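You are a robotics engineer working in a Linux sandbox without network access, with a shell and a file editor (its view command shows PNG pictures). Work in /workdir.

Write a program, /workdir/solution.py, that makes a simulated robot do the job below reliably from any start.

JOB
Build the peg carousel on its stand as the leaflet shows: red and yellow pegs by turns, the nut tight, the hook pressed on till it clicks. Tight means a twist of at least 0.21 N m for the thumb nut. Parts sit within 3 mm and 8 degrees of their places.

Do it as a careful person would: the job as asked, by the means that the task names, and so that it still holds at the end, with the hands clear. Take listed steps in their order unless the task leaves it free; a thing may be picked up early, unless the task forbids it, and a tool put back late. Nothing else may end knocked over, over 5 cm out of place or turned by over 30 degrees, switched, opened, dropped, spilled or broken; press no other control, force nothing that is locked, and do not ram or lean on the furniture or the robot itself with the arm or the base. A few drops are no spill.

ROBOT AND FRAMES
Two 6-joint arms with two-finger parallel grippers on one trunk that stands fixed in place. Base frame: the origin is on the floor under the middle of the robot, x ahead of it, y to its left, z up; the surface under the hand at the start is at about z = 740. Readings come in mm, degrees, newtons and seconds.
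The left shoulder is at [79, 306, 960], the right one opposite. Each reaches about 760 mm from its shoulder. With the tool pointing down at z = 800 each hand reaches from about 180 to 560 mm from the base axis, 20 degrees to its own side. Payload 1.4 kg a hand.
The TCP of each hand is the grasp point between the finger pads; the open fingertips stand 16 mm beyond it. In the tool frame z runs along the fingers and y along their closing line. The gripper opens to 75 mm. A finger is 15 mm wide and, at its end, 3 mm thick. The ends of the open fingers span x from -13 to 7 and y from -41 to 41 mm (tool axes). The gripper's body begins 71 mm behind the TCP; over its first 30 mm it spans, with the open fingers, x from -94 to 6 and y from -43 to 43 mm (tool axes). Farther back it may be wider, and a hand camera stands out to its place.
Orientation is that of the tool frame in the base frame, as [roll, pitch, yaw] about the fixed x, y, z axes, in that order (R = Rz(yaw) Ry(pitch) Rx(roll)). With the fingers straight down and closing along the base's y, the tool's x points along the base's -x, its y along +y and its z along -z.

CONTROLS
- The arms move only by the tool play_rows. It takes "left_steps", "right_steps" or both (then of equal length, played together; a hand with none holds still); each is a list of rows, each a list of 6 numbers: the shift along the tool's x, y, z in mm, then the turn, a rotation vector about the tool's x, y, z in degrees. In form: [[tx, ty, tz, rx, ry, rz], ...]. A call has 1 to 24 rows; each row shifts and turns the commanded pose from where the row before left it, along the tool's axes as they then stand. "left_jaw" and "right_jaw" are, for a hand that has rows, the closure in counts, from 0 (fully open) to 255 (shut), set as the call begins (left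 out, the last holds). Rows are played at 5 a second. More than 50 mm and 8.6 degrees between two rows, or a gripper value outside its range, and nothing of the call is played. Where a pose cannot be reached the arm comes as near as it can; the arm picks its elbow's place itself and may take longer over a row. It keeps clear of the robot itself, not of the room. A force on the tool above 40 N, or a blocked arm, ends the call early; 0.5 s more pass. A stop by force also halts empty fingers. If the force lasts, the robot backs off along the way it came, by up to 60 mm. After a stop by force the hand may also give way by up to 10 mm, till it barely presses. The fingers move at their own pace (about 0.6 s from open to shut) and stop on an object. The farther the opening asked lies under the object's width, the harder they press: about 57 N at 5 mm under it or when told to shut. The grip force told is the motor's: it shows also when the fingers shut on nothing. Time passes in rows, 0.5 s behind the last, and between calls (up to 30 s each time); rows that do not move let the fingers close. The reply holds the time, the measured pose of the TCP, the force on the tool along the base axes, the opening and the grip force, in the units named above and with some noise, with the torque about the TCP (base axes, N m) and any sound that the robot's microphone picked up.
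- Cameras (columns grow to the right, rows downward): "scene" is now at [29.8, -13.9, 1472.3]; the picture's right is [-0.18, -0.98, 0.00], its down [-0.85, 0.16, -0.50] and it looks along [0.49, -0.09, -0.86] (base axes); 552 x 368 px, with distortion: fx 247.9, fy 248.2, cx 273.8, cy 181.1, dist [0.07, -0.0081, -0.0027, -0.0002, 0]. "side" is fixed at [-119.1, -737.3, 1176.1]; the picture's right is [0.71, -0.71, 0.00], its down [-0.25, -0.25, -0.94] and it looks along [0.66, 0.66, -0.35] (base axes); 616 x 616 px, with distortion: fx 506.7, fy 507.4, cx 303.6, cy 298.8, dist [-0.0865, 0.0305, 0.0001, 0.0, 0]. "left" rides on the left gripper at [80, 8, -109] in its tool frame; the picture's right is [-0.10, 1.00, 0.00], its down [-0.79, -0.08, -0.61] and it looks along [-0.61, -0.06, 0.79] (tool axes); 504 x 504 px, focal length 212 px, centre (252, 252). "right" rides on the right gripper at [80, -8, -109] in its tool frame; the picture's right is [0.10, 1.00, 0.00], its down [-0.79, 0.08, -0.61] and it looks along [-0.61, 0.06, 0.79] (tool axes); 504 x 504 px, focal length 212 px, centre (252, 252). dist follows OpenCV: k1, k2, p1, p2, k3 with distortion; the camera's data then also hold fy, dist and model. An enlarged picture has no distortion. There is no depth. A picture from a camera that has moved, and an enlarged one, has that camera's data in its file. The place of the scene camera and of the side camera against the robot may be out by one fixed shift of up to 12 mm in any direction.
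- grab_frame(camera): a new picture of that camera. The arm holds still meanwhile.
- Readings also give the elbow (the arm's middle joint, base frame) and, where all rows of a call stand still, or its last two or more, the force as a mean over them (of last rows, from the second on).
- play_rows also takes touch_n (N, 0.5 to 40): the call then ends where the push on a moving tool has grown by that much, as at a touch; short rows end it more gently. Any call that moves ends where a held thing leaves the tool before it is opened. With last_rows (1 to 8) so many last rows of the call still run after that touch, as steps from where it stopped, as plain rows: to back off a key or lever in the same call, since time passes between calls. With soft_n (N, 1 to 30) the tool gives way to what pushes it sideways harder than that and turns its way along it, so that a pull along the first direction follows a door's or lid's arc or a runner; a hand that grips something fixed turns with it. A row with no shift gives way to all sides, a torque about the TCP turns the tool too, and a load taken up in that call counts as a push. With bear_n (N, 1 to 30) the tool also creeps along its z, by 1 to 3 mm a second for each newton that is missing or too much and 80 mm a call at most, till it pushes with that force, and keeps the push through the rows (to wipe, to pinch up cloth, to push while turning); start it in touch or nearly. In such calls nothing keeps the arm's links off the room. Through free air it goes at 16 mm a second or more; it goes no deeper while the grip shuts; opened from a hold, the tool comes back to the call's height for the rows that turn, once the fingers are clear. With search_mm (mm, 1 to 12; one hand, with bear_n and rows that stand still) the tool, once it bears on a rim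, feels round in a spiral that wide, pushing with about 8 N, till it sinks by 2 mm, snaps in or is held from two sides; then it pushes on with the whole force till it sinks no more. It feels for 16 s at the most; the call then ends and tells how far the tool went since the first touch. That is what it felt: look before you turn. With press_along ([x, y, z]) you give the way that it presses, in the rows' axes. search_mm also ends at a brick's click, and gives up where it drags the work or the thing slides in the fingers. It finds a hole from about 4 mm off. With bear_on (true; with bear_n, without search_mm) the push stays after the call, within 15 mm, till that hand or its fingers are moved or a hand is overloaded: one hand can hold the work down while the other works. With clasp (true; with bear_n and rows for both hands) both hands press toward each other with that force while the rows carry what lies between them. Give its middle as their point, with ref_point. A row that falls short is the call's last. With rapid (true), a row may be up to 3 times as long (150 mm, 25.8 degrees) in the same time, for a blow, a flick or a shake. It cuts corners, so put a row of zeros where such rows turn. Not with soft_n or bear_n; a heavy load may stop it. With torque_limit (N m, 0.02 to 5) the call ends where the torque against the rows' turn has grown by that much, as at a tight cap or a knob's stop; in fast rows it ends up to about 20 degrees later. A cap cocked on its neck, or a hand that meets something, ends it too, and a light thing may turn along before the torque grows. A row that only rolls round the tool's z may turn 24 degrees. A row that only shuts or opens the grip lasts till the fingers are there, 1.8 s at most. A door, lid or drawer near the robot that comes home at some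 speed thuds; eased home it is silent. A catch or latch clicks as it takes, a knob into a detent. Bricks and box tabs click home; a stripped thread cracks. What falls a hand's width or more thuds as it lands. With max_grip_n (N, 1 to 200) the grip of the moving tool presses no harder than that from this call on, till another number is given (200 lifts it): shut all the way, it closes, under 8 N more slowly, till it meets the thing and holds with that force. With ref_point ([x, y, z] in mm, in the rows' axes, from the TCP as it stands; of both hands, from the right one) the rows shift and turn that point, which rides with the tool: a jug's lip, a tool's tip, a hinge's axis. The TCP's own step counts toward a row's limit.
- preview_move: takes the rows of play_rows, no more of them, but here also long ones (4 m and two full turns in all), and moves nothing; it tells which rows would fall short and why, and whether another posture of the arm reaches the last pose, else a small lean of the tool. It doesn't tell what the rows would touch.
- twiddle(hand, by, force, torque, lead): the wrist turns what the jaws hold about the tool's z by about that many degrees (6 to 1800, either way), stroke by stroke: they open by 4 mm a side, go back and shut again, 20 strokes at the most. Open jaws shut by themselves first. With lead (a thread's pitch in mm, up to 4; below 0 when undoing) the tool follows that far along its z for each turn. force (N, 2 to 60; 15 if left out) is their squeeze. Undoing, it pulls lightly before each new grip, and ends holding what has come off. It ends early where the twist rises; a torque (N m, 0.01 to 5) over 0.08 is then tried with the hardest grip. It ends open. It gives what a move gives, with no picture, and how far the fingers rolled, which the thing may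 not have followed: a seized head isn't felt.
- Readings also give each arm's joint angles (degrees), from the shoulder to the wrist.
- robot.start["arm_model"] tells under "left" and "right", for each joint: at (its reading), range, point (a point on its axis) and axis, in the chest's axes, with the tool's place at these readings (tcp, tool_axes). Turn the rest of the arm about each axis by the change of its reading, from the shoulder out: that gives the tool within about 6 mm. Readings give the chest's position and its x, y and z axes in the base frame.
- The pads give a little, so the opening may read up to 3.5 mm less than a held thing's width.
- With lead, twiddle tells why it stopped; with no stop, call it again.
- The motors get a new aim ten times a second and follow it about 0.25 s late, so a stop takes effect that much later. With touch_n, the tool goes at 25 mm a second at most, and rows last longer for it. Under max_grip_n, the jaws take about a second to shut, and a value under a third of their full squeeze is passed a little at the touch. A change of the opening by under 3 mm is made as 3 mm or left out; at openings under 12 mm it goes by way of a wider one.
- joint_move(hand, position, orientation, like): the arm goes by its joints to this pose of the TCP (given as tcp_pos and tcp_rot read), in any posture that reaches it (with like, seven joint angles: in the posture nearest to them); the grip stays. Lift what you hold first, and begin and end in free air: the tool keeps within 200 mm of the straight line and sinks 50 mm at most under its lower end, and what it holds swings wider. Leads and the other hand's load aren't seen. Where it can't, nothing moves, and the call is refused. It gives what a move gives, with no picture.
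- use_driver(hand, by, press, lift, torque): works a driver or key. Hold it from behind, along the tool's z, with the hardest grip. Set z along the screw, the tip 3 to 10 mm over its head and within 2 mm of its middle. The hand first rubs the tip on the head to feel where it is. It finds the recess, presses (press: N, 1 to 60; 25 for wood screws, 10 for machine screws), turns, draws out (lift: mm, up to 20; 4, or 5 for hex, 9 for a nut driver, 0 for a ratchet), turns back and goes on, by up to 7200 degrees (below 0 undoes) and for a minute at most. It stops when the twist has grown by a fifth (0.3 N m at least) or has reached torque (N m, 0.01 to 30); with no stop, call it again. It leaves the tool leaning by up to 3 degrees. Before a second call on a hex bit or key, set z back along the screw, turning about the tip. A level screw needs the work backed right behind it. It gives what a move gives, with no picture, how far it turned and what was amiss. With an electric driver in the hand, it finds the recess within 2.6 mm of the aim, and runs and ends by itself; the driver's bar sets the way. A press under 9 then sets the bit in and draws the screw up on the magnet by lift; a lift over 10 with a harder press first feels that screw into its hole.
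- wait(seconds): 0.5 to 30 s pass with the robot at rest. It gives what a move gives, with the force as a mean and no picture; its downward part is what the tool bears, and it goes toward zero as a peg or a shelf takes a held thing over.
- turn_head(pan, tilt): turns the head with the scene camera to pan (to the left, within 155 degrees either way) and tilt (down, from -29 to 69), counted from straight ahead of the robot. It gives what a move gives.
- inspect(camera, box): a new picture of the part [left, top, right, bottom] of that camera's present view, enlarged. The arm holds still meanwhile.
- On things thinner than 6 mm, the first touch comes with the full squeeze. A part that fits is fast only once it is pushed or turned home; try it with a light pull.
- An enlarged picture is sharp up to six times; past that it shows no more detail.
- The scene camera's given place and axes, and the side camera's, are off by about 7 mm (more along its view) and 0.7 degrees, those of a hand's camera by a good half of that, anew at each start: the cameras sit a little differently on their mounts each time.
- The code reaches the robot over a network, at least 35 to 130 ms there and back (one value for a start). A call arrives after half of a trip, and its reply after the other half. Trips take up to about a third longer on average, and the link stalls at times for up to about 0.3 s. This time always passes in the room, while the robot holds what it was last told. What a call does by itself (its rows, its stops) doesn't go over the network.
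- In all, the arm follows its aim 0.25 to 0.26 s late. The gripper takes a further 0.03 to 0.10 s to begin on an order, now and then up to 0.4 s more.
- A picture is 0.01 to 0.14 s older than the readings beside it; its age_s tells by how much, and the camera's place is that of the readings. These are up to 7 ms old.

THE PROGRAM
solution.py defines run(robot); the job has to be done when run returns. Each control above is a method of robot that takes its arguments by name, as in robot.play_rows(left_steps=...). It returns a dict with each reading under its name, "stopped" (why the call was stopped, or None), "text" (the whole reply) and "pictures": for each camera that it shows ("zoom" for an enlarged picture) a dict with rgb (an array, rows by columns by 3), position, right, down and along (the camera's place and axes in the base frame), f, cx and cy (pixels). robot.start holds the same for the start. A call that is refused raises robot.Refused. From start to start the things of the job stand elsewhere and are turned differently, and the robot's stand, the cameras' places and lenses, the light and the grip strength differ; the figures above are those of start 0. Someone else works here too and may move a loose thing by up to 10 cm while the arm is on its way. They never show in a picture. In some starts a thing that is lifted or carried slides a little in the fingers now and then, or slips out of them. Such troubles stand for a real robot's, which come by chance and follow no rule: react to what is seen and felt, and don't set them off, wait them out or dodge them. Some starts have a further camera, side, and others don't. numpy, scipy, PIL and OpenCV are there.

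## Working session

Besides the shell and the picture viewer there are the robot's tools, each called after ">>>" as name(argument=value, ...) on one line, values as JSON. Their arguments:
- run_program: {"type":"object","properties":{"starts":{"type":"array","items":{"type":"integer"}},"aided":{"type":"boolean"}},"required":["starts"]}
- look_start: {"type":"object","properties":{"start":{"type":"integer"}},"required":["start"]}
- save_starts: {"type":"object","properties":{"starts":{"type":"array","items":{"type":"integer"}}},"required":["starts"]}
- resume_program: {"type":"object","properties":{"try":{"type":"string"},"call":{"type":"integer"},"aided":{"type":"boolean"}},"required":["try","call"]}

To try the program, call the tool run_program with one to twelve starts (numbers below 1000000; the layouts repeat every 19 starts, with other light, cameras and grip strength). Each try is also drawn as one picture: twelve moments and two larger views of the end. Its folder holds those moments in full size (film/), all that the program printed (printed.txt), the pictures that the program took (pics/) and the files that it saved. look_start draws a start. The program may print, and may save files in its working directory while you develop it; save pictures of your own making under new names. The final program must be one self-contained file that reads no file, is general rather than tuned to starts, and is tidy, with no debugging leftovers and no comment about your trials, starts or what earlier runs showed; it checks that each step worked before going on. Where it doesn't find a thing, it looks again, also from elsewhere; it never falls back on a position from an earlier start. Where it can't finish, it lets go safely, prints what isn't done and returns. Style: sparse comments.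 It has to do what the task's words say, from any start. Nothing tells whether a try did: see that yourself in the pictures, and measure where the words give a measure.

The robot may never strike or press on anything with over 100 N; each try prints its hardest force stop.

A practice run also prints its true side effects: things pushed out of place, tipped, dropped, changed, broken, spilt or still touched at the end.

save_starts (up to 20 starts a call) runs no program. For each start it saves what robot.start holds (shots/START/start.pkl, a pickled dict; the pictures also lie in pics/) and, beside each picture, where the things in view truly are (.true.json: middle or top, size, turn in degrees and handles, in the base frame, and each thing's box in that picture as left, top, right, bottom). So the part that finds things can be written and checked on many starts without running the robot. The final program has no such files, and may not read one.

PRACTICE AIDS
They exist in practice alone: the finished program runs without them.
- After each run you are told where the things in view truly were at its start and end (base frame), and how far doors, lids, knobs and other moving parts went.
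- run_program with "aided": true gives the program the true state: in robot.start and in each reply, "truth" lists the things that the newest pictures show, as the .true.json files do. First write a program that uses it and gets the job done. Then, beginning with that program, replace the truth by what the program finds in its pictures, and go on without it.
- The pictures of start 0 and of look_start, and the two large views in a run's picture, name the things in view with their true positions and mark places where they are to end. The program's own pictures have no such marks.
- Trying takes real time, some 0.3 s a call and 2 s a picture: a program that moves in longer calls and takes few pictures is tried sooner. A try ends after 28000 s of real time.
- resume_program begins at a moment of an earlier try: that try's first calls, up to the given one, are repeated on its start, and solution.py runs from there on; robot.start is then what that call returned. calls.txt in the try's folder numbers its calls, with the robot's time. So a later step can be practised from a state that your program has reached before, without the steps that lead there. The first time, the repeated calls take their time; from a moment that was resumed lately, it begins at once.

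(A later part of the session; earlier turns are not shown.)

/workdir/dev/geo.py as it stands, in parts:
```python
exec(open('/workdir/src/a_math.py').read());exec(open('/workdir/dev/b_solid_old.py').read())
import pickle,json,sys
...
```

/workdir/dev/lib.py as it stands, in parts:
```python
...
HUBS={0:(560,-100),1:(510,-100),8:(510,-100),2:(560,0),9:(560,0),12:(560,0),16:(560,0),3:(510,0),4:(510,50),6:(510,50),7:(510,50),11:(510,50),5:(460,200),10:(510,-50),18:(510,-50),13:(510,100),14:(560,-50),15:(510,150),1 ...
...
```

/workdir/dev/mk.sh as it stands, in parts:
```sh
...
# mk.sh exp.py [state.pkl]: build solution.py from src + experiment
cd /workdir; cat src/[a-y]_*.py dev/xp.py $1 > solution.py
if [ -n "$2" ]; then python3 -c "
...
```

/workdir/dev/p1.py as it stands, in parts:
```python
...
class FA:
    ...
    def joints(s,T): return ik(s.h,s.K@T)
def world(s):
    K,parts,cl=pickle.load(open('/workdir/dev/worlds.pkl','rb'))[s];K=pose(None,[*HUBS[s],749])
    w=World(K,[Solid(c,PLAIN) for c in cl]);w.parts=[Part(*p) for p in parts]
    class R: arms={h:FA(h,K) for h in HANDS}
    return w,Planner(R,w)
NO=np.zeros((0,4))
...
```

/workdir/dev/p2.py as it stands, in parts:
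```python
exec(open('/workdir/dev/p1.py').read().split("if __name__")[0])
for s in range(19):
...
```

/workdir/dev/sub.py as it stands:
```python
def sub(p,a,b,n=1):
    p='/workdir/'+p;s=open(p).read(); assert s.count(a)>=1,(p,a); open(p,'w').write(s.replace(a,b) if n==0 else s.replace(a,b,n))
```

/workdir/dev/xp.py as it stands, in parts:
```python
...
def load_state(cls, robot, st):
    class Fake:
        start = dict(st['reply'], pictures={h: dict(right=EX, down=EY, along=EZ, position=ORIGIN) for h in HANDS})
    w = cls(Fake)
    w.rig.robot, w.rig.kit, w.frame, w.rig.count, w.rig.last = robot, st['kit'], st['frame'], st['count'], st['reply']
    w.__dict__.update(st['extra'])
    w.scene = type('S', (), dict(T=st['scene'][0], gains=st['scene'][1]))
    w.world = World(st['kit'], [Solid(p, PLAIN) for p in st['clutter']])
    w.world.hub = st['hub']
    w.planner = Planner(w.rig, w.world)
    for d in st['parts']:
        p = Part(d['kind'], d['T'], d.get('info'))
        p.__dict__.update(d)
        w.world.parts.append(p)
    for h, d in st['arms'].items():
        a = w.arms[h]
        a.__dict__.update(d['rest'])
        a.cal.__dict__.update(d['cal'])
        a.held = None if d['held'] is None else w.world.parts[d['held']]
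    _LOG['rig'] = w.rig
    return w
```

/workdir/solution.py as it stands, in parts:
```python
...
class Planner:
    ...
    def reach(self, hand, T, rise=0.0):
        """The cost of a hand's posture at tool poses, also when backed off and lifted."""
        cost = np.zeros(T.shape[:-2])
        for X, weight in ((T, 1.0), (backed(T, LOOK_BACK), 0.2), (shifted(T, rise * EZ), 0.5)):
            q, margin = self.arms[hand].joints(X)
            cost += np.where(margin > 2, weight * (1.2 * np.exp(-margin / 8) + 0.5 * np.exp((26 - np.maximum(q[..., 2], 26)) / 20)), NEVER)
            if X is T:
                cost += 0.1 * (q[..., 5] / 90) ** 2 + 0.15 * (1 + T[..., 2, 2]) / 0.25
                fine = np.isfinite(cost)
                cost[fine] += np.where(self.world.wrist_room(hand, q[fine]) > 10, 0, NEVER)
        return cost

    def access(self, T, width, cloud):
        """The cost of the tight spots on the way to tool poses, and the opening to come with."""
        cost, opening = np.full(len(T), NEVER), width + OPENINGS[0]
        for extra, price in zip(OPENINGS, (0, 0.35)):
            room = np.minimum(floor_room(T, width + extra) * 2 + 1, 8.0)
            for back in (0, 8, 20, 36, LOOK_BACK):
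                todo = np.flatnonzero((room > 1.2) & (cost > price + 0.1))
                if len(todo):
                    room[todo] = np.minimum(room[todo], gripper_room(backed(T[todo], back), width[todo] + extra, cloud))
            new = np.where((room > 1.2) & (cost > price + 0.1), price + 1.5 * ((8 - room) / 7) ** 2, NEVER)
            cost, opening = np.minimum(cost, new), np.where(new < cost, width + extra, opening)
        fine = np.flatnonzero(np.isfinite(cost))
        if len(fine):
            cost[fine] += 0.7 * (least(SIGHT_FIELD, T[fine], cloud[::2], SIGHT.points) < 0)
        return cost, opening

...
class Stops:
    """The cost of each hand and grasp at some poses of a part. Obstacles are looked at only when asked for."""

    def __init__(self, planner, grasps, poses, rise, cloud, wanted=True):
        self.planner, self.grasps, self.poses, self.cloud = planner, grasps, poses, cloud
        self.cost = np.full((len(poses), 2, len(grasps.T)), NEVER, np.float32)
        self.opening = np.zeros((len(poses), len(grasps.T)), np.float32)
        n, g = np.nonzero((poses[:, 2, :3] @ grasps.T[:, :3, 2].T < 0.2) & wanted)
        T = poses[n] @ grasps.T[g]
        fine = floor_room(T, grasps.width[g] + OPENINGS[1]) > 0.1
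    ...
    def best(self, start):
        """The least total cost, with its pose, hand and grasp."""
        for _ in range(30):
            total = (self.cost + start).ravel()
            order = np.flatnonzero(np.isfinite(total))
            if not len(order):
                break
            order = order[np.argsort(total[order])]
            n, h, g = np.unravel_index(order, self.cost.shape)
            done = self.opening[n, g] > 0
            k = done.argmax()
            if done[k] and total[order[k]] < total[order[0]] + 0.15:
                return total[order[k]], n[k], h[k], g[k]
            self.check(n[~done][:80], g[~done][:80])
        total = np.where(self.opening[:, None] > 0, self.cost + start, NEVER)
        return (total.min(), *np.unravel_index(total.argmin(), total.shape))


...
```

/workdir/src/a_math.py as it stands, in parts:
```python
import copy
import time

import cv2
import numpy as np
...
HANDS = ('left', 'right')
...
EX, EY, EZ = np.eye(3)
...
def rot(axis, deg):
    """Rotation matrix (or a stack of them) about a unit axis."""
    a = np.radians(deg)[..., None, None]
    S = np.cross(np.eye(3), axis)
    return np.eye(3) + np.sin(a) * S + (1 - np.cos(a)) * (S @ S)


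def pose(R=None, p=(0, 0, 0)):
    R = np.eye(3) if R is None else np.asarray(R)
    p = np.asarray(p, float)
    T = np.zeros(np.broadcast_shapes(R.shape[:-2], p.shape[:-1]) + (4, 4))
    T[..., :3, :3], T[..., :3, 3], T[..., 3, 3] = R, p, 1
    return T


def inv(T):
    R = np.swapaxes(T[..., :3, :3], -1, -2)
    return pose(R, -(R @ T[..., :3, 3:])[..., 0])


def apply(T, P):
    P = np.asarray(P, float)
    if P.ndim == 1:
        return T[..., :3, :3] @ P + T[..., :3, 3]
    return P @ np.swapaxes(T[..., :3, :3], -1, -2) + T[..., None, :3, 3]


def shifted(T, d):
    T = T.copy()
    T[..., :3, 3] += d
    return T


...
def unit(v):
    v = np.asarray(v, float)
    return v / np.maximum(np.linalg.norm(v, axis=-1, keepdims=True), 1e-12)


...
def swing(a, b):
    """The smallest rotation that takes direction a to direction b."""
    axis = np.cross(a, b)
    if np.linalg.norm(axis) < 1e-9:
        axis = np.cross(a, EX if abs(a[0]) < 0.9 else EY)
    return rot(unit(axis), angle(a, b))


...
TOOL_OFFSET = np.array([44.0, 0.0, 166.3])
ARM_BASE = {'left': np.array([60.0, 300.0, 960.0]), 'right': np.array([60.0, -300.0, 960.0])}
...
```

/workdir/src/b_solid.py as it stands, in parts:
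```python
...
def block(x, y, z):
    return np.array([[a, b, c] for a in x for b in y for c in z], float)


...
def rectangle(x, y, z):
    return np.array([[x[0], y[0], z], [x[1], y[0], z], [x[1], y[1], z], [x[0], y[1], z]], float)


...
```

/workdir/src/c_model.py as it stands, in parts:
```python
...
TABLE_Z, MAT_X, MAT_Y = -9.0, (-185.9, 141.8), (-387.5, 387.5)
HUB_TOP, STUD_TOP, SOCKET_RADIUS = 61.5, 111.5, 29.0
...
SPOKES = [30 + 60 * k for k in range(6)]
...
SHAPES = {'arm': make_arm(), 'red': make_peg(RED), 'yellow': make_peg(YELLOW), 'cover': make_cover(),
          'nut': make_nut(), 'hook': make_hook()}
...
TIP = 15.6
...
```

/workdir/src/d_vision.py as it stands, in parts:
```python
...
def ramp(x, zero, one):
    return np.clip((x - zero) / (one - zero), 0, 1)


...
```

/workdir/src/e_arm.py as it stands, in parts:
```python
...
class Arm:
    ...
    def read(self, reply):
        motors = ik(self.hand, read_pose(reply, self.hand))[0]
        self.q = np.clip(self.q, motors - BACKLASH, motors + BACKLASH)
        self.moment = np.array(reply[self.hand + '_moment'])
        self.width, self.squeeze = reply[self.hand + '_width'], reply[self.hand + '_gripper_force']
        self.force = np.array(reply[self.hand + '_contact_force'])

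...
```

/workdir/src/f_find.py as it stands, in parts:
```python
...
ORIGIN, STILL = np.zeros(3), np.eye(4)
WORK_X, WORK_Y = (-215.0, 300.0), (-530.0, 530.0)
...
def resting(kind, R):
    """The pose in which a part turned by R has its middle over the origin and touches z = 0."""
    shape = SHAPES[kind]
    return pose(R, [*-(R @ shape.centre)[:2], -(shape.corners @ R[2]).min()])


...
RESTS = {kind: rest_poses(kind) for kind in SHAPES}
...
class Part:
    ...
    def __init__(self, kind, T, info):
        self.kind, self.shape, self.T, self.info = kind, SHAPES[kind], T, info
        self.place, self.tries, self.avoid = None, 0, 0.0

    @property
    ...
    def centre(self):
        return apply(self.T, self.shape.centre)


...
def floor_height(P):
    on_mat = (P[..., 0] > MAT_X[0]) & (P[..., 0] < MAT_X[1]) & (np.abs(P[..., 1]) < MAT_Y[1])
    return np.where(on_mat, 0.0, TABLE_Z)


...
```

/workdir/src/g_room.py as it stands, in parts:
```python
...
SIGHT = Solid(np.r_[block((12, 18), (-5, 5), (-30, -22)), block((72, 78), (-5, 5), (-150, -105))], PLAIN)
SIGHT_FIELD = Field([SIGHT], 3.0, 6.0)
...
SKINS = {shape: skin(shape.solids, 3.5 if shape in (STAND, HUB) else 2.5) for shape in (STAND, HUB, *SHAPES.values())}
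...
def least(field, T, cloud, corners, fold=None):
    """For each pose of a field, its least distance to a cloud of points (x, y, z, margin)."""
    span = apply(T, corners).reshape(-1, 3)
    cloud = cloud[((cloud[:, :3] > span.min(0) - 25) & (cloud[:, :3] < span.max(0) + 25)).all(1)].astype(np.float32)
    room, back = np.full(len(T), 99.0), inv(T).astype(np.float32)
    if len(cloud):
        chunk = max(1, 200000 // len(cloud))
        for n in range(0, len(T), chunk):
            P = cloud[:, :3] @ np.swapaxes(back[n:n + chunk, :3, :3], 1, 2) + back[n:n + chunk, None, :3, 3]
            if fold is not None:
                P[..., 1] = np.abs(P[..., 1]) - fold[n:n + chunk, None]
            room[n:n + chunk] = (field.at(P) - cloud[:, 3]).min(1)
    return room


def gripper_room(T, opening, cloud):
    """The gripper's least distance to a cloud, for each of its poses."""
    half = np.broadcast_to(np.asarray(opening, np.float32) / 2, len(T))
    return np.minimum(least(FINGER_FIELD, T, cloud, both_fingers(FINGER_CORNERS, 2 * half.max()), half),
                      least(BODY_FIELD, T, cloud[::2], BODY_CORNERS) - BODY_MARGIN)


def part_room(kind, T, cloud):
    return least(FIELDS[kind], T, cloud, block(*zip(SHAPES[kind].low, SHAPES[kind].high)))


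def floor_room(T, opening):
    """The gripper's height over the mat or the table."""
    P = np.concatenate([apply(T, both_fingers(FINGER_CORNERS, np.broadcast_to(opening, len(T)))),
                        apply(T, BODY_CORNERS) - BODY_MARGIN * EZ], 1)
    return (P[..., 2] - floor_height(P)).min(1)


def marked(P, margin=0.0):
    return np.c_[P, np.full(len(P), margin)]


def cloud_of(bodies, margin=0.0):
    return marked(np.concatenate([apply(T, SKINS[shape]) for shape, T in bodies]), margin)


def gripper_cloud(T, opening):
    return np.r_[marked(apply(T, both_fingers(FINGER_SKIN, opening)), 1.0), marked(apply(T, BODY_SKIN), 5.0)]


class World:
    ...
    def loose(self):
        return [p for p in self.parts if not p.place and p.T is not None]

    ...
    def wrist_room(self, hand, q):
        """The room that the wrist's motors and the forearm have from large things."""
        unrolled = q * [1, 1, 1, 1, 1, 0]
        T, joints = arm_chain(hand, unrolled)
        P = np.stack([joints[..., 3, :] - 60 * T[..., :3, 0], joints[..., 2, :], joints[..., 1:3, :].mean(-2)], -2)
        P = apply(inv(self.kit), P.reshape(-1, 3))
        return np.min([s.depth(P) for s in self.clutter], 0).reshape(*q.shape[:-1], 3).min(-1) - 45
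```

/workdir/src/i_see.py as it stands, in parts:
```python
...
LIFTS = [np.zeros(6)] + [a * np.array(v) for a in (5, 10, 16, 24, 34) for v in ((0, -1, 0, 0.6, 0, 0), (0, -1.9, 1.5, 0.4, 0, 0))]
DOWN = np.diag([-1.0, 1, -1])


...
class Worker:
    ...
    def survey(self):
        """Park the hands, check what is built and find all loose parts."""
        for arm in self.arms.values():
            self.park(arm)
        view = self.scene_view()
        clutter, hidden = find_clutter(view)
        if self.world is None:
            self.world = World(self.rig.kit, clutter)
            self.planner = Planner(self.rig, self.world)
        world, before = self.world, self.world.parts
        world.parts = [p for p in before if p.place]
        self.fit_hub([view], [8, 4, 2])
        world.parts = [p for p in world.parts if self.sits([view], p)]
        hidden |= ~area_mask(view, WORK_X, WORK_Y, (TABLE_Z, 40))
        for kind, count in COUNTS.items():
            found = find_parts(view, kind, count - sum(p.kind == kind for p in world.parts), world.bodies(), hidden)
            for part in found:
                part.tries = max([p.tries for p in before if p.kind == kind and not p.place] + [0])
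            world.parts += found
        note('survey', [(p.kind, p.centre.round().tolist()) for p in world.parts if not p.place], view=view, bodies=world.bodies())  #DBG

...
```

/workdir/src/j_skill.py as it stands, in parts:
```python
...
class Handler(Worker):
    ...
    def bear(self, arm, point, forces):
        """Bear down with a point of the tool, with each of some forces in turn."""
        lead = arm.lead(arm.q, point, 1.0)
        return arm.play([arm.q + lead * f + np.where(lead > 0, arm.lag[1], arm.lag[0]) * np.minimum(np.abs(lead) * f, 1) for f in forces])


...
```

View /workdir/pics/m.png

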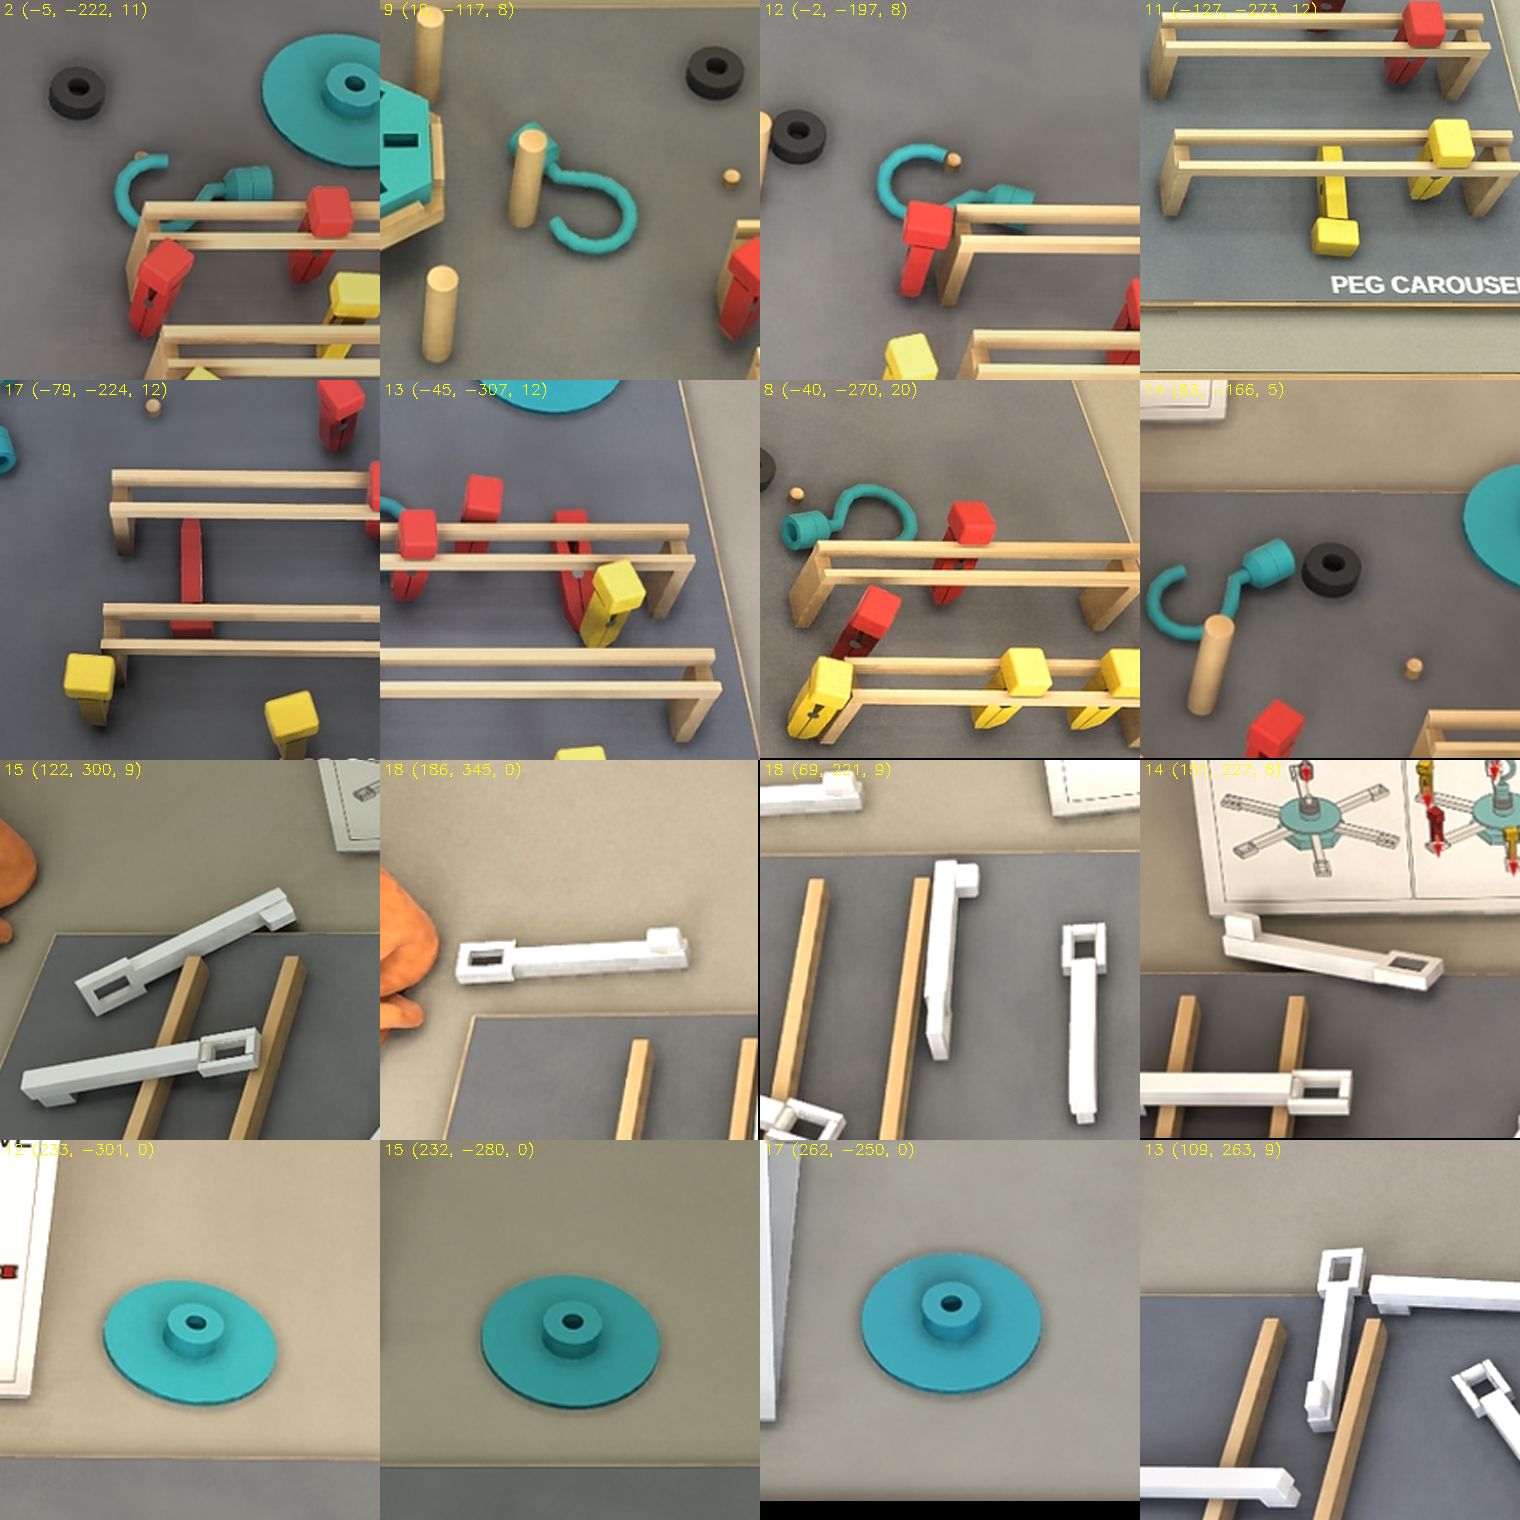

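```bash
cd /workdir; cp -r src dev/src_v1; cat > src/h_plan.py <<'EOF'


# ---------------------------------------------------------------- grasps and places

LOOK_BACK, NOTHING, NEVER = 55.0, np.zeros((0, 4)), np.inf
DOWN = np.diag([-1.0, 1, -1])
# A sure grasp will do to fit a part, an interim one only to move it, and in a rough one the part turns as the fingers close.
SURE, INTERIM, ROUGH = range(3)
PAD = np.stack(np.meshgrid(np.linspace(-1, 1, 9), np.linspace(-1, 1, 9)), -1).reshape(-1, 2)


def grip_patches(kind):
    """Where a part can be pinched: middle, closing axis, width, long axis, half sizes, a good pad area, cost, grade."""
    around = rot(EZ, np.arange(0.0, 180, 15)) @ EX
    if kind == 'arm':
        return ([((x, 0, 5.8), axis, width, EX, (18, 5.2), 170, abs(x - 36) / 100, grade)
                 for x in (8, 24, 36, 48, 66) for axis, width, grade in ((EY, 12, SURE), (EZ, 11.6, INTERIM))]
                + [((94.5, 0, 4), EY, 21.6, EX, (13, 3.6), 110, 0.7, INTERIM), ((0, 0, -5.5), EX, 15.4, EY, (3.5, 4), 45, 1.2, INTERIM)]
                + [((94.5, y, 4), EZ, 8, EX, (13, 2.4), 55, 0.9, INTERIM) for y in (-8.4, 8.4)]
                + [((x, 0, 5.8), rot(EX, a) @ EY, 16.2, EX, (18, 1.5), 40, 1.0, ROUGH)
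                   for x in (14, 36, 60) for a in (18, 28, 38, 52, 62, 72, -18, -28, -38, -52, -62, -72)])
    if kind == 'cover':
        return [((0, 0, 9.3), axis, 30, EZ, (6, 3), 55, 0, SURE) for axis in around]
    if kind == 'nut':
        return ([((0, 0, 5.4), axis, 29, EZ, (5.3, 3), 50, 0, SURE) for axis in around]
                + [((0, 0, 5.4), EZ, 10.7, EX, (10, 10), 100, 0.5, INTERIM)])
    if kind == 'hook':
        spokes = rot(EX, np.array([-12.5, 12.5, 37.5, 62.5, 87.5, 112.5, 137.5, 162.5, 187.5])) @ EY
        return ([((0, 0, 9), axis, 20, EZ, (8.5, 3), 70, 0, SURE) for axis in around]
                + [((0, 0, 74), EX, 7.3, EY, (8, 3), 80, 0.3, SURE), ((0, 5, 34), EX, 7.3, EZ, (9, 4), 80, 0.6, SURE)]
                + [(55.1 * EZ + 19.4 * s, s, 7.6, np.cross(EX, s), (4, 2), 30, 0.9, INTERIM) for s in spokes]
                + [(55.1 * EZ, s, 46, np.cross(EX, s), (4, 2), 30, 0.8, INTERIM) for s in spokes[:2]])
    return [((0, 0, 7), EX, 17, EZ, (6, 9), 100, 0, SURE), ((0, 0, 7), EY, 21, EZ, (6, 7), 100, 0, SURE),
            ((0, 0, -16), EY, 10, EZ, (12, 8), 120, 0.4, INTERIM), ((0, 0, -36), EY, 10, EZ, (10, 6), 100, 0.5, INTERIM),
            ((0, 0, -16), EX, 17, EZ, (12, 5), 100, 0.5, INTERIM), ((0, 0, -32), EX, 16, EZ, (8, 5), 90, 0.7, INTERIM)]


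def backed(T, distance):
    return shifted(T, -np.asarray(distance, float)[..., None] * T[..., :3, 2])


class Grasps:
    """Tool poses in a part's frame, each with the part's width there, a cost for a poor hold and a grade."""

    def __init__(self, T, width, cost, grade):
        self.T, self.width, self.cost, self.grade = T, width, cost, grade

    @classmethod
    def of(cls, kind):
        rows = []
        for middle, axis, width, long, half, good, cost, grade in grip_patches(kind):
            patch = middle + (PAD * half) @ [long, np.cross(axis, long)]
            for y in (axis, -axis):
                R = rot(y, np.arange(0, 360, 2.5 if kind == 'cover' else 7.5)) @ np.c_[np.cross(y, long), y, long]
                for depth in (1.5, 4.0, 7.0, 10.5):
                    T = pose(R, middle - R @ [1 - 0.3 * depth, 0, TIP - depth])
                    P = apply(inv(T), patch)
                    inside = np.minimum(np.minimum(TIP - P[..., 2], 7 - P[..., 0]), P[..., 0] + 5 + 0.87 * (TIP - P[..., 2]))
                    share = ramp(inside, -0.5, 1.5).mean(1) * 4 * half[0] * half[1] / good
                    costs = np.where(share > 0.35, cost + 3 * np.maximum(1 - share, 0) ** 2, NEVER)
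                    rows.append((T, np.full(len(T), float(width)), costs, np.full(len(T), grade)))
        grasps = cls(*map(np.concatenate, zip(*rows)))
        grasps, own = grasps[np.isfinite(grasps.cost)], marked(SKINS[SHAPES[kind]][::2])
        for back, extra in ((0, 0), (0, 8), (20, 8), (40, 8)):
            grasps = grasps[gripper_room(backed(grasps.T, back), grasps.width + extra, own) > extra * 0.3 - 0.8]
        return grasps

    def __getitem__(self, k):
        return Grasps(self.T[k], self.width[k], self.cost[k], self.grade[k])

    def __len__(self):
        return len(self.cost)

    def unlike(self, T):
        """How far each grasp is from a tool pose; 1 is clearly another grasp."""
        turn = (3 - np.einsum('nij,ij->n', self.T[:, :3, :3], T[:3, :3])) / 0.3
        return np.sqrt(np.maximum(turn, 0) + (np.linalg.norm(self.T[:, :3, 3] - T[:3, 3], axis=1) / 18) ** 2)

    def with_grip(self, T, width, grade):
        """These grasps and, as the last, one as it has turned out."""
        return Grasps(np.r_[self.T, [T]], np.r_[self.width, width], np.r_[self.cost, 9.0], np.r_[self.grade, grade])

    def varied(self, costs, count):
        """Hands and grasps that are cheap and unlike each other."""
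        costs = costs.copy()
        for _ in range(count):
            h, g = np.unravel_index(costs.argmin(), costs.shape)
            if not np.isfinite(costs[h, g]):
                return
            yield h, g
            costs[h, self.unlike(self.T[g]) < 1] = NEVER


GRASPS = {kind: Grasps.of(kind) for kind in SHAPES if kind != 'yellow'}
GRASPS['yellow'] = GRASPS['red']


def places(kind):
    """The places of a kind of part on the hub: a name and the poses that count as the same."""
    def spun(p, step, phase=0):
        return pose(rot(EZ, np.arange(0.0, 360, step) + phase), p)

    if kind == 'arm':
        return {('arm', a): spun(rot(EZ, a) @ [SOCKET_RADIUS, 0, HUB_TOP], 360, a) for a in SPOKES}
    if kind in PEGS:
        return {(kind, a): spun(rot(EZ, a) @ [EYE_RADIUS, 0, HUB_TOP + 8], 180, a) for a in SPOKES[kind == 'yellow'::2]}
    return {(kind, 0): spun([0, 0, STACK[kind]], 20)}


PEGS = ('red', 'yellow')
STEPS = (('arm',), ('cover',), ('nut',), ('hook',), PEGS)
EYE_RADIUS, STACK = 122.7, {'cover': 73.1, 'nut': 88.4, 'hook': 99.5}
HOVER = {'arm': 22.0, 'red': 64.0, 'yellow': 64.0, 'cover': 50.0, 'nut': 35.0, 'hook': 26.0}
PLACES = {kind: places(kind) for kind in SHAPES}


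def carousel(kind):
    """The cloud of what may be built by the time a kind of part has its turn."""
    last = next(n for n, step in enumerate(STEPS) if kind in step)
    kinds = [k for step in STEPS[:last + 1] for k in step if k != kind or len(PLACES[k]) > 1]
    return cloud_of([(SHAPES[k], poses[0]) for k in kinds for poses in PLACES[k].values()], 1.0)


CAROUSELS = {kind: carousel(kind) for kind in SHAPES}
EOF
cat > src/h_route.py <<'EOF'


# ---------------------------------------------------------------- plans

HOP, PASS, DETOUR = 1.3, 1.4, 6.0
OPENINGS = (20.0, 9.0)
COMPASS = rot(EZ, np.arange(0, 360, 22.5)) @ EX
EXITS = np.r_[[EZ], unit(COMPASS + 1.7 * EZ), unit(COMPASS + 0.7 * EZ), unit(COMPASS + 0.15 * EZ)]
STABLE = {'arm': [0], 'red': [1, 2], 'yellow': [1, 2], 'cover': [0], 'nut': [0], 'hook': [1, 2]}


class Leg:
    """What a hand does next with a part: fit it, stop with it on the mat, pass it on, or just take it and see."""

    def __init__(self, cost=NEVER, h=0, g=0, action='take', target=None, detail=None):
        self.cost, self.hand, self.g, self.action, self.target, self.detail = cost, HANDS[h], g, action, target, detail

    def __lt__(self, other):
        return self.cost < other.cost


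class Planner:
    """Judges tool poses by the arms' reach and by the room round them."""

    def __init__(self, arms, world):
        self.arms, self.world = arms, world

    def reach(self, hand, T, rise=0.0):
        """The cost of a hand's posture at tool poses, also when backed off and lifted."""
        cost = np.zeros(len(T))
        for X, weight in ((T, 1.0), (backed(T, LOOK_BACK), 0.2), (shifted(T, rise * EZ), 0.5)):
            k = np.flatnonzero(np.isfinite(cost))
            q, margin = self.arms[hand].joints(X[k])
            strain = 1.2 * np.exp(-np.maximum(margin, 0) / 8) + 0.5 * np.exp((26 - np.maximum(q[:, 2], 26)) / 20)
            cost[k] += np.where(margin > 2, weight * strain, NEVER)
            if X is T:
                cost += 0.1 * (q[:, 5] / 90) ** 2 + 0.6 * (1 + T[:, 2, 2])
                fine = np.isfinite(cost)
                cost[fine] += np.where(self.world.wrist_room(hand, q[fine]) > 10, 0, NEVER)
        return cost

    def access(self, T, width, cloud):
        """The cost of the tight spots on the way to tool poses, and the opening to come with."""
        cost, opening = np.full(len(T), NEVER), width + OPENINGS[0]
        for extra, price in zip(OPENINGS, (0, 0.35)):
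            room = np.minimum(floor_room(T, width + extra) * 2 + 1, 8.0)
            for back in (0, 8, 20, 36, LOOK_BACK):
                todo = np.flatnonzero((room > 1.2) & (cost > price + 0.1))
                if len(todo):
                    room[todo] = np.minimum(room[todo], gripper_room(backed(T[todo], back), width[todo] + extra, cloud))
            new = np.where((room > 1.2) & (cost > price + 0.1), price + 1.5 * ((8 - room) / 7) ** 2, NEVER)
            cost, opening = np.minimum(cost, new), np.where(new < cost, width + extra, opening)
        fine = np.flatnonzero(np.isfinite(cost))
        if len(fine):
            cost[fine] += 0.7 * (least(SIGHT_FIELD, T[fine], cloud[::2], SIGHT.points) < 0)
        return cost, opening

    def exits(self, part, T, cloud):
        """The shifts that take a lying part clear without catching on anything, the steepest first."""
        steps, found = np.arange(0, 76, 5.0), []
        for way in EXITS:
            room = part_room(part.kind, shifted(np.array([T] * len(steps)), steps[:, None] * way), cloud)
            clear = (room > 8) & (steps >= 30)
            end = clear.argmax() if clear.any() else len(steps) - 1
            if room[:end + 1].min() > min(room[0], 1.0) - 1.7 and room[end] > 3:
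                found.append(way * steps[end])
                if way[2] == 1 or len(found) == 4:
                    break
        return found

    def takes(self, part, cloud, grasps=None):
        """For each hand and grasp, the cost of taking a part up."""
        grasps = grasps or GRASPS[part.kind]
        cost = Stops(self, grasps, part.T[None], 30, cloud).checked(0) + grasps.cost
        caught = np.isfinite(cost).any(0)
        for way in self.exits(part, part.T, cloud):
            g = np.flatnonzero(caught)
            for share in (0.3, 0.6, 1.0):
                g = g[gripper_room(shifted(part.T @ grasps.T[g], share * way), grasps.width[g], cloud) > 0.5]
            caught[g] = False
        cost[:, caught] = NEVER
        for hand, T in part.failed:
            cost[HANDS.index(hand)] += 1.5 * (grasps.unlike(T) < 1)
        return cost

    def spots(self, part, rests, cloud, count=100):
        """Free places on the mat where a part may be put down, and a cost for each."""
        rng, n = np.random.default_rng(part.moves), 1500
        T = pose(rot(EZ, rng.uniform(0, 360, n)), np.c_[rng.uniform(-170, 110, n), rng.uniform(-370, 370, n), np.zeros(n)])
        T = T @ np.array(rests)[np.arange(n) % len(rests)]
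        P = apply(T, block(*zip(part.shape.low, part.shape.high)))
        T = T[(floor_height(P - 8 * EX) == 0).all(1) & (floor_height(P) == 0).all(1) & (np.linalg.norm(P[..., :2], axis=2).min(1) > 105)]
        T = T[part_room(part.kind, T, cloud) > 12][:count]
        others = np.array([p.centre for p in self.world.loose() if p is not part] + [ORIGIN])
        apart = np.linalg.norm(apply(T, part.shape.centre)[:, None] - others, axis=2)
        return T, 1.5 * np.exp(-(apart / 70) ** 2).sum(1)

    def meeting(self, left, right, cloud):
        """The cost and the pose of a part in the air at which both hands have it by these grasps."""
        wrists = unit(apply(left, -TOOL_OFFSET) - apply(right, -TOOL_OFFSET))
        ways = [unit([x, 1, z]) for x in (-0.5, 0, 0.5) for z in (-0.45, 0, 0.45)]
        R = np.concatenate([rot(way, np.arange(0.0, 360, 15)) @ swing(wrists, way) for way in ways])
        middle = apply(inv(self.world.kit), ORIGIN)[1]
        spots = np.array([[x, middle + y, z] for x in (-135, -70) for y in (-70, 0, 70) for z in (120, 170, 235)])
        X = pose(R, spots[:, None] - R @ (left[:3, 3] + right[:3, 3]) / 2).reshape(-1, 4, 4)
        cost = 0.3 * self.reach('left', X @ left) + 0.3 * self.reach('right', X @ right) + np.repeat(spots[:, 2] - 120, len(R)) / 250
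        best = np.argsort(cost)[:150]
        best = best[np.isfinite(cost[best])]
        for T in (left, backed(left, LOOK_BACK), right, backed(right, LOOK_BACK)):
            best = best[np.minimum(gripper_room(X[best] @ T, 50, cloud), floor_room(X[best] @ T, 50)) > 16]
        return (cost[best[0]], X[best[0]]) if len(best) else (NEVER, None)


class Stops:
    """The cost of each hand and grasp at some poses of a part. Obstacles are looked at only when asked for."""

    def __init__(self, planner, grasps, poses, rise, cloud, wanted=True):
        self.planner, self.grasps, self.poses, self.cloud = planner, grasps, poses, cloud
        self.cost = np.full((len(poses), 2, len(grasps)), NEVER, np.float32)
        self.known = np.zeros((len(poses), len(grasps)), bool)
        n, g = np.nonzero((poses[:, 2, :3] @ grasps.T[:, :3, 2].T < -0.15) & wanted)
        T = poses[n] @ grasps.T[g]
        for h, hand in enumerate(HANDS):
            self.cost[n, h, g] = planner.reach(hand, T, rise)
        n, g = np.nonzero(np.isfinite(self.cost).any(1))
        low = floor_room(poses[n] @ grasps.T[g], grasps.width[g] + OPENINGS[1]) < 0.1
        self.cost[n[low], :, g[low]] = NEVER

    def check(self, n, g):
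        n, g = np.unique(np.c_[n, g][~self.known[n, g]], axis=0).T
        if len(n):
            self.cost[n, :, g] += self.planner.access(self.poses[n] @ self.grasps.T[g], self.grasps.width[g], self.cloud)[0][:, None]
            self.known[n, g] = True

    def checked(self, n):
        g = np.flatnonzero(np.isfinite(self.cost[n]).any(0))
        self.check(np.full(len(g), n), g)
        return self.cost[n]

    def best(self, start):
        """The least total cost, with its pose, hand and grasp."""
        for _ in range(30):
            total = (self.cost + start).ravel()
            order = np.flatnonzero(np.isfinite(total))
            if not len(order):
                break
            order = order[np.argsort(total[order])]
            n, h, g = np.unravel_index(order, self.cost.shape)
            done = self.known[n, g]
            k = done.argmax()
            if done[k] and total[order[k]] < total[order[0]] + 0.15:
                return total[order[k]], n[k], h[k], g[k]
            self.check(n[~done][:80], g[~done][:80])
        total = np.where(self.known[:, None], self.cost + start, NEVER)
        return (total.min(), *np.unravel_index(total.argmin(), total.shape))


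class Route:
    """The ways of taking a part, lying or held, to one of some goal poses."""

    def __init__(self, planner, part, goals, holder=None):
        self.planner, self.part, self.goals, self.grasps = planner, part, goals, GRASPS[part.kind]
        self.cloud = planner.world.cloud(part)
        if holder:
            self.grasps = self.grasps.with_grip(holder.grip, holder.width, holder.grade)
            start = np.full((2, len(self.grasps)), NEVER)
            start[HANDS.index(holder.hand), -1] = 0
        else:
            start = planner.takes(part, self.cloud)
        rough = np.where(self.grasps.grade == ROUGH, start, NEVER)
        self.unsure = Leg(rough.min() + HOP + 2.2, *np.unravel_index(rough.argmin(), rough.shape))
        self.start = np.where(self.grasps.grade == ROUGH, NEVER, start)
        self.end = None

    def first_leg(self, aside=False):
        """The first leg of the cheapest way. A part that goes aside is only put down where it can be had later."""
        if not np.isfinite(self.start).any():
            return self.unsure
        if aside:
            self.cloud = np.r_[self.cloud, CAROUSELS[self.part.kind]]
        self.end = Stops(self.planner, self.grasps, self.goals, HOVER[self.part.kind], self.planner.world.cloud(self.part), self.grasps.grade == SURE)
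        if aside:
            return min(self.by_stop(NEVER), self.unsure)
        cost, n, h, g = self.end.best(self.start)
        best = Leg(cost, h, g, 'fit', self.goals[n], n)
        if best.cost > self.start.min() + HOP + 0.6:
            best = min(best, self.by_stop(best.cost))
        if best.cost > self.start.min() + PASS + 0.9 and self.part.kind not in ('nut', 'cover'):
            best = min(best, self.by_passing(best.cost))
        return min(best, self.unsure)

    def by_stop(self, limit):
        grasps, start, part = self.grasps, self.start, self.part
        rests = [RESTS[part.kind][n][0] for n in STABLE[part.kind]] + [resting(part.kind, part.lay)]
        spots, crowding = self.planner.spots(part, rests, self.cloud)
        onward = self.end.cost.min(0) + grasps.cost
        sparse = (np.arange(len(grasps)) % 3 == 0) & (grasps.cost < 1.2) & (grasps.grade != ROUGH)
        wanted = np.isfinite(start).any(0) & (start.min(0) < start.min() + 2) | np.isfinite(onward).any(0) & sparse
        middle = Stops(self.planner, grasps, spots, 30, self.cloud, wanted)
        bound = (middle.cost + start).min((1, 2)) + HOP + crowding
        bound += np.minimum((middle.cost + onward).min((1, 2)), DETOUR + middle.cost.min((1, 2)))
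        best = Leg(limit)
        for s in np.argsort(bound)[:10]:
            if bound[s] < best.cost - 0.1:
                there = middle.checked(s)
                h, g = np.unravel_index((start + there).argmin(), there.shape)
                cost = start[h, g] + there[h, g] + HOP + crowding[s] + min(self.end.best(there + grasps.cost)[0], DETOUR + there.min())
                best = min(best, Leg(cost, h, g, 'stop', spots[s]))
        return best if best.action == 'stop' else Leg()

    def beside(self, g, wanted):
        """The cost of each wanted grasp while the other hand has the part by grasp g."""
        grasps, T = self.grasps, self.grasps.T[g]
        cost = np.full(len(grasps), NEVER)
        k = np.flatnonzero(wanted & (grasps.cost < 1.2) & (grasps.grade != ROUGH) & (grasps.T[:, :3, 2] @ T[:3, 2] < 0.45))
        k = k[::len(k) // 400 + 1]
        cloud = np.r_[gripper_cloud(T, grasps.width[g] + 6), gripper_cloud(backed(T, 25), grasps.width[g] + 12)[::3]]
        room = np.full(len(k), HAND_GAP + 10)
        for back in (0, 20, 45):
            todo = room > HAND_GAP
            room[todo] = np.minimum(room[todo], gripper_room(backed(grasps.T[k[todo]], back), grasps.width[k[todo]] + 14, cloud))
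        cost[k] = np.where(room > HAND_GAP, grasps.cost[k] + ((HAND_GAP + 10 - room) / 10) ** 2, NEVER)
        return cost

    def by_passing(self, limit):
        """Hand the part over, and back again if only the first hand can fit it."""
        grasps, best, backs = self.grasps, Leg(limit), {}
        onward = self.end.cost.min(0)
        for h, g in grasps.varied(self.start, 7):
            base = self.start[h, g] + PASS
            if base + onward.min() > best.cost - 0.2:
                break
            there = np.full(onward.shape, NEVER)
            there[1 - h] = self.beside(g, np.isfinite(onward[1 - h]))
            for twice in (False, True):
                if twice and base + PASS + onward[h].min() + 0.5 < best.cost:
                    if h not in backs:
                        ends = np.where(np.arange(2)[:, None] == h, onward + grasps.cost, NEVER)
                        backs[h] = np.min([self.beside(last, True) + self.end.best(np.where(
                            (np.arange(2)[:, None] == h) & (grasps.unlike(grasps.T[last]) < 0.5), grasps.cost, NEVER))[0]
                            for _, last in grasps.varied(ends, 4)], 0)
                    there[1 - h] = self.beside(g, np.isfinite(backs[h])) + PASS + backs[h]
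                elif twice:
                    break
                for _ in range(4):
                    cost, taker = (there.min(), there[1 - h].argmin()) if twice else self.end.best(there)[::3]
                    if base + cost >= best.cost:
                        break
                    effort, X = self.planner.meeting(*grasps.T[[g, taker] if h == 0 else [taker, g]], self.cloud)
                    best = min(best, Leg(base + cost + effort, h, g, 'pass', X, taker))
                    if effort < 0.8:
                        break
                    there[:, grasps.unlike(grasps.T[taker]) < 1] = NEVER
        return best if best.action == 'pass' else Leg()


HAND_GAP = 5.0


def touch_points(part):
    """Some places on a lying part's top where a fingertip can bear."""
    P = apply(part.T, SKINS[part.shape])
    near = np.linalg.norm(P[:, None, :2] - P[:, :2], axis=2) < 8
    level = near & (P[:, 2] > np.where(near, P[:, 2], -99).max(1)[:, None] - 1.5)
    P = (level @ P / level.sum(1)[:, None])[level.diagonal() & (level.sum(1) >= 5)]
    chosen = [P[np.linalg.norm(P - part.centre, axis=1).argmin()]]
    while len(chosen) < 10:
        apart = np.linalg.norm(P[:, None] - chosen, axis=2).min(1)
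        if apart.max() < 12:
            break
        chosen.append(P[apart.argmax()])
    return np.array(chosen)


def plan_drag(planner, part):
    """How to slide a part that can't be grasped: a hand, the pose of its shut fingers on the part, and a shift."""
    cloud, own = planner.world.cloud(part), apply(part.T, SKINS[part.shape])
    R = np.array([rot(EZ, way) @ rot(EY, -tilt) @ DOWN @ rot(EZ, roll) for tilt in (0, 14, 28, 42, 52, 59)
                  for way in range(0, 360 if tilt else 1, 15) for roll in range(0, 360, 30 if tilt else 15)])
    tip = rectangle((-5, 7), (-2.8, 2.8), TIP)
    low = np.exp(-(R[:, 2] @ tip.T) / 1.5)
    touches = touch_points(part)
    T = pose(R, touches[:, None] - (R @ (low @ tip / low.sum(1)[:, None])[..., None])[..., 0]).reshape(-1, 4, 4)
    cost = np.array([planner.reach(hand, T, 20) for hand in HANDS])
    k = np.flatnonzero(np.isfinite(cost).any(0))
    k = k[(floor_room(T[k], 0) > 1.5) & (gripper_room(shifted(T[k], 3 * EZ), 0, marked(own)) > 0.5)]
    for back in (0, 15, 35, LOOK_BACK):
        k = k[gripper_room(backed(T[k], back), 0, cloud) > 3]
    if not len(k):
        return None
    T, cost, touches = T[k], cost[:, k], touches[k // len(R)]

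    shifts = np.concatenate([COMPASS * far for far in (20, 32, 45, 65, 90, 130)])
    ends = shifted(np.array([part.T] * len(shifts)), shifts)
    grasps, later = GRASPS[part.kind], np.r_[cloud, CAROUSELS[part.kind]]
    grasps = grasps[np.random.default_rng(0).permutation(len(grasps))[:1500]]
    stops = Stops(planner, grasps, ends, 30, later)
    worth = grasps.cost + 2.0 * (grasps.grade == ROUGH)
    shoulders = apply(inv(planner.world.kit), np.array(list(ARM_BASE.values())))
    far = np.linalg.norm((part.centre + shifts)[:, None, :2] - shoulders[:, :2], axis=2).min(1)
    hopeless = DETOUR + np.abs(far - 450) / 50 - np.linalg.norm(shifts, axis=1) / 200
    bound = np.minimum((stops.cost + worth).min((1, 2)), hopeless) + np.linalg.norm(shifts, axis=1) / 150
    heights, start_room = (own[:, 2] - floor_height(own)).min(), part_room(part.kind, part.T[None], cloud)[0]
    best = (NEVER, None)
    for s in np.argsort(bound):
        if bound[s] + cost.min() > best[0]:
            break
        path = np.linspace(0, 1, int(np.linalg.norm(shifts[s]) / 7) + 2)[1:, None] * shifts[s]
        P = own + path[:, None]
        inside = (P[-1, :, :2] > [MAT_X[0] - 5, WORK_Y[0] + 20]).all() and (P[-1, :, :2] < [WORK_X[1], WORK_Y[1] - 20]).all()
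        if not inside or (P[..., 2] - floor_height(P)).min() < min(heights, 0) - 2:
            continue
        rub = min(start_room, 2) - part_room(part.kind, shifted(np.array([part.T] * len(path)), path), cloud).min()
        extra = bound[s] + (3.0 if rub > 1.5 else 0.0) - min((stops.cost[s] + worth).min(), hopeless[s])
        extra += min((stops.checked(s) + worth).min(), hopeless[s])
        total = cost + np.array([planner.reach(hand, shifted(T, shifts[s]), 20) for hand in HANDS]) * 0.5
        total += np.linalg.norm(np.cross(touches - part.centre, unit(shifts[s]))[:, 2:], axis=1) / 40
        k = np.flatnonzero(total.min(0) + extra < best[0])
        k = k[np.argsort(total.min(0)[k])[:500]]
        for X in [shifted(T, d) for d in path] + [backed(shifted(T, shifts[s]), back) for back in (20, 45)]:
            k = k[np.minimum(gripper_room(X[k], 0, cloud), 2 * floor_room(X[k], 0)) > 3]
        if len(k):
            best = (total[:, k[0]].min() + extra, (HANDS[total[:, k[0]].argmin()], T[k[0]], shifts[s]))
    note('drag', part.kind, '%.1f' % best[0], best[1] and (best[1][0], best[1][1][:3, 2], best[1][2]))  #DBG
    return best[1]
EOF
python3 - <<'EOF'
exec(open('/workdir/dev/sub.py').read())
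sub('src/f_find.py',"        self.place, self.tries, self.avoid = None, 0, 0.0\n","        self.place, self.moves, self.failed, self.lay = None, 0, [], T[:3, :3]\n")
sub('src/i_see.py',"DOWN = np.diag([-1.0, 1, -1])\n","")
sub('src/i_see.py',"Planner(self.rig, self.world)","Planner(self.arms, self.world)")
sub('dev/xp.py',"Planner(w.rig, w.world)","Planner(w.arms, w.world)")
sub('dev/p1.py',"Planner(R,w)","Planner(R.arms,w)")
sub('src/g_room.py',"""    span = apply(T, corners).reshape(-1, 3)
""","""    if not len(T):
        return np.zeros(0)
    span = apply(T, corners).reshape(-1, 3)
""")
sub('src/g_room.py',"2 * half.max())","2 * half.max(initial=0))")
sub('src/a_math.py',"import copy\nimport time\n\n","import time\n\n")
EOF
cat > dev/p3.py <<'EOF'
exec(open('/workdir/dev/p1.py').read().split("if __name__")[0])
def note(*a,**k): print('   ',*a)
def way(p):
    R=p.T[:3,:3]
    return 'up' if R[2,2]>.85 else 'DOWN' if R[2,2]<-.85 else 'side' if abs(R[2,2])<.4 else 'lean'
for s in map(int,sys.argv[1:] or range(19)):
    w,P=world(s);out=[];t=time.time()
    for p in w.parts:
        c=P.takes(p,w.cloud(p)).min();c3=P.takes(p,np.r_[w.cloud(p),CAROUSELS[p.kind]]).min() if np.hypot(*p.centre[:2])<260 else c
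        if c3>3.2:
            c2=P.takes(p,w.cloud(*w.parts)).min()
            out.append(f'{p.kind}{p.centre.round().astype(int).tolist()} {way(p)} now {c:.1f} alone {c2:.1f} later {c3:.1f}')
            if c2>99:
                t1=time.time();plan_drag(P,p);print('    %.1fs'%(time.time()-t1))
    print(s,'%.0fs'%(time.time()-t),HUBS[s],' | '.join(out))
EOF
python3 dev/p3.py
```

```text
load 4.420461654663086 {'arm': 9994, 'red': 1969, 'cover': 2565, 'nut': 4992, 'hook': 4932, 'yellow': 1969} {'arm': 586, 'red': 464, 'yellow': 464, 'cover': 978, 'nut': 247, 'hook': 739} 5303
0 7s (560, -100) nut[57, -90, 5] up now 1.4 alone 1.4 later inf
1 9s (510, -100) 
2 8s (560, 0) 
3 9s (510, 0) 
4 11s (510, 50) nut[59, -90, 5] up now 1.6 alone 1.4 later inf
5 13s (460, 200) 
6 9s (510, 50) 
7 8s (510, 50) red[3, -128, 32] up now 0.2 alone 0.2 later inf
8 12s (510, -100) 
9 7s (560, 0) hook[10, -117, 8] side now 1.8 alone 1.8 later inf | nut[90, -200, 5] up now 2.5 alone 2.1 later inf
10 9s (510, -50) 
    drag yellow 0.7 ('right', array([ 0.33, -0.33, -0.88]), array([-29.56,  12.25,   0.  ]))
    3.6s
11 14s (510, 50) red[1, -130, 32] up now 0.3 alone 0.3 later inf | yellow[-127, -273, 12] side now inf alone inf later inf
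    drag cover 3.1 ('right', array([ 0.83, -0.22, -0.52]), array([ -49.75, -120.1 ,    0.  ]))
    0.7s
12 7s (560, 0) cover[233, -301, -1] up now inf alone inf later inf | nut[35, -120, 5] up now 1.6 alone 1.6 later inf
13 9s (510, 100) nut[56, -104, 5] up now 2.4 alone 2.0 later inf
14 6s (560, -50) nut[83, -166, 5] up now inf alone 1.6 later inf
    drag cover 1.7 ('right', array([ 0.74,  0.43, -0.52]), array([-41.57, -17.22,   0.  ]))
    1.0s
    drag arm 4.7 ('left', array([ 0.65,  0.17, -0.74]), array([ 31.82, -31.82,   0.  ]))
    9.5s
15 19s (510, 150) cover[232, -280, -1] up now inf alone inf later inf | arm[122, 300, 9] side now inf alone inf later inf
16 8s (560, 0) 
    drag red 3.8 ('left', array([ 0.23, -0.06, -0.97]), array([ 0., 90.,  0.]))
    5.7s
17 15s (410, 250) red[-79, -224, 12] side now inf alone inf later inf
18 10s (510, -50) arm[186, 345, 0] side now 4.6 alone 4.6 later 4.6
```

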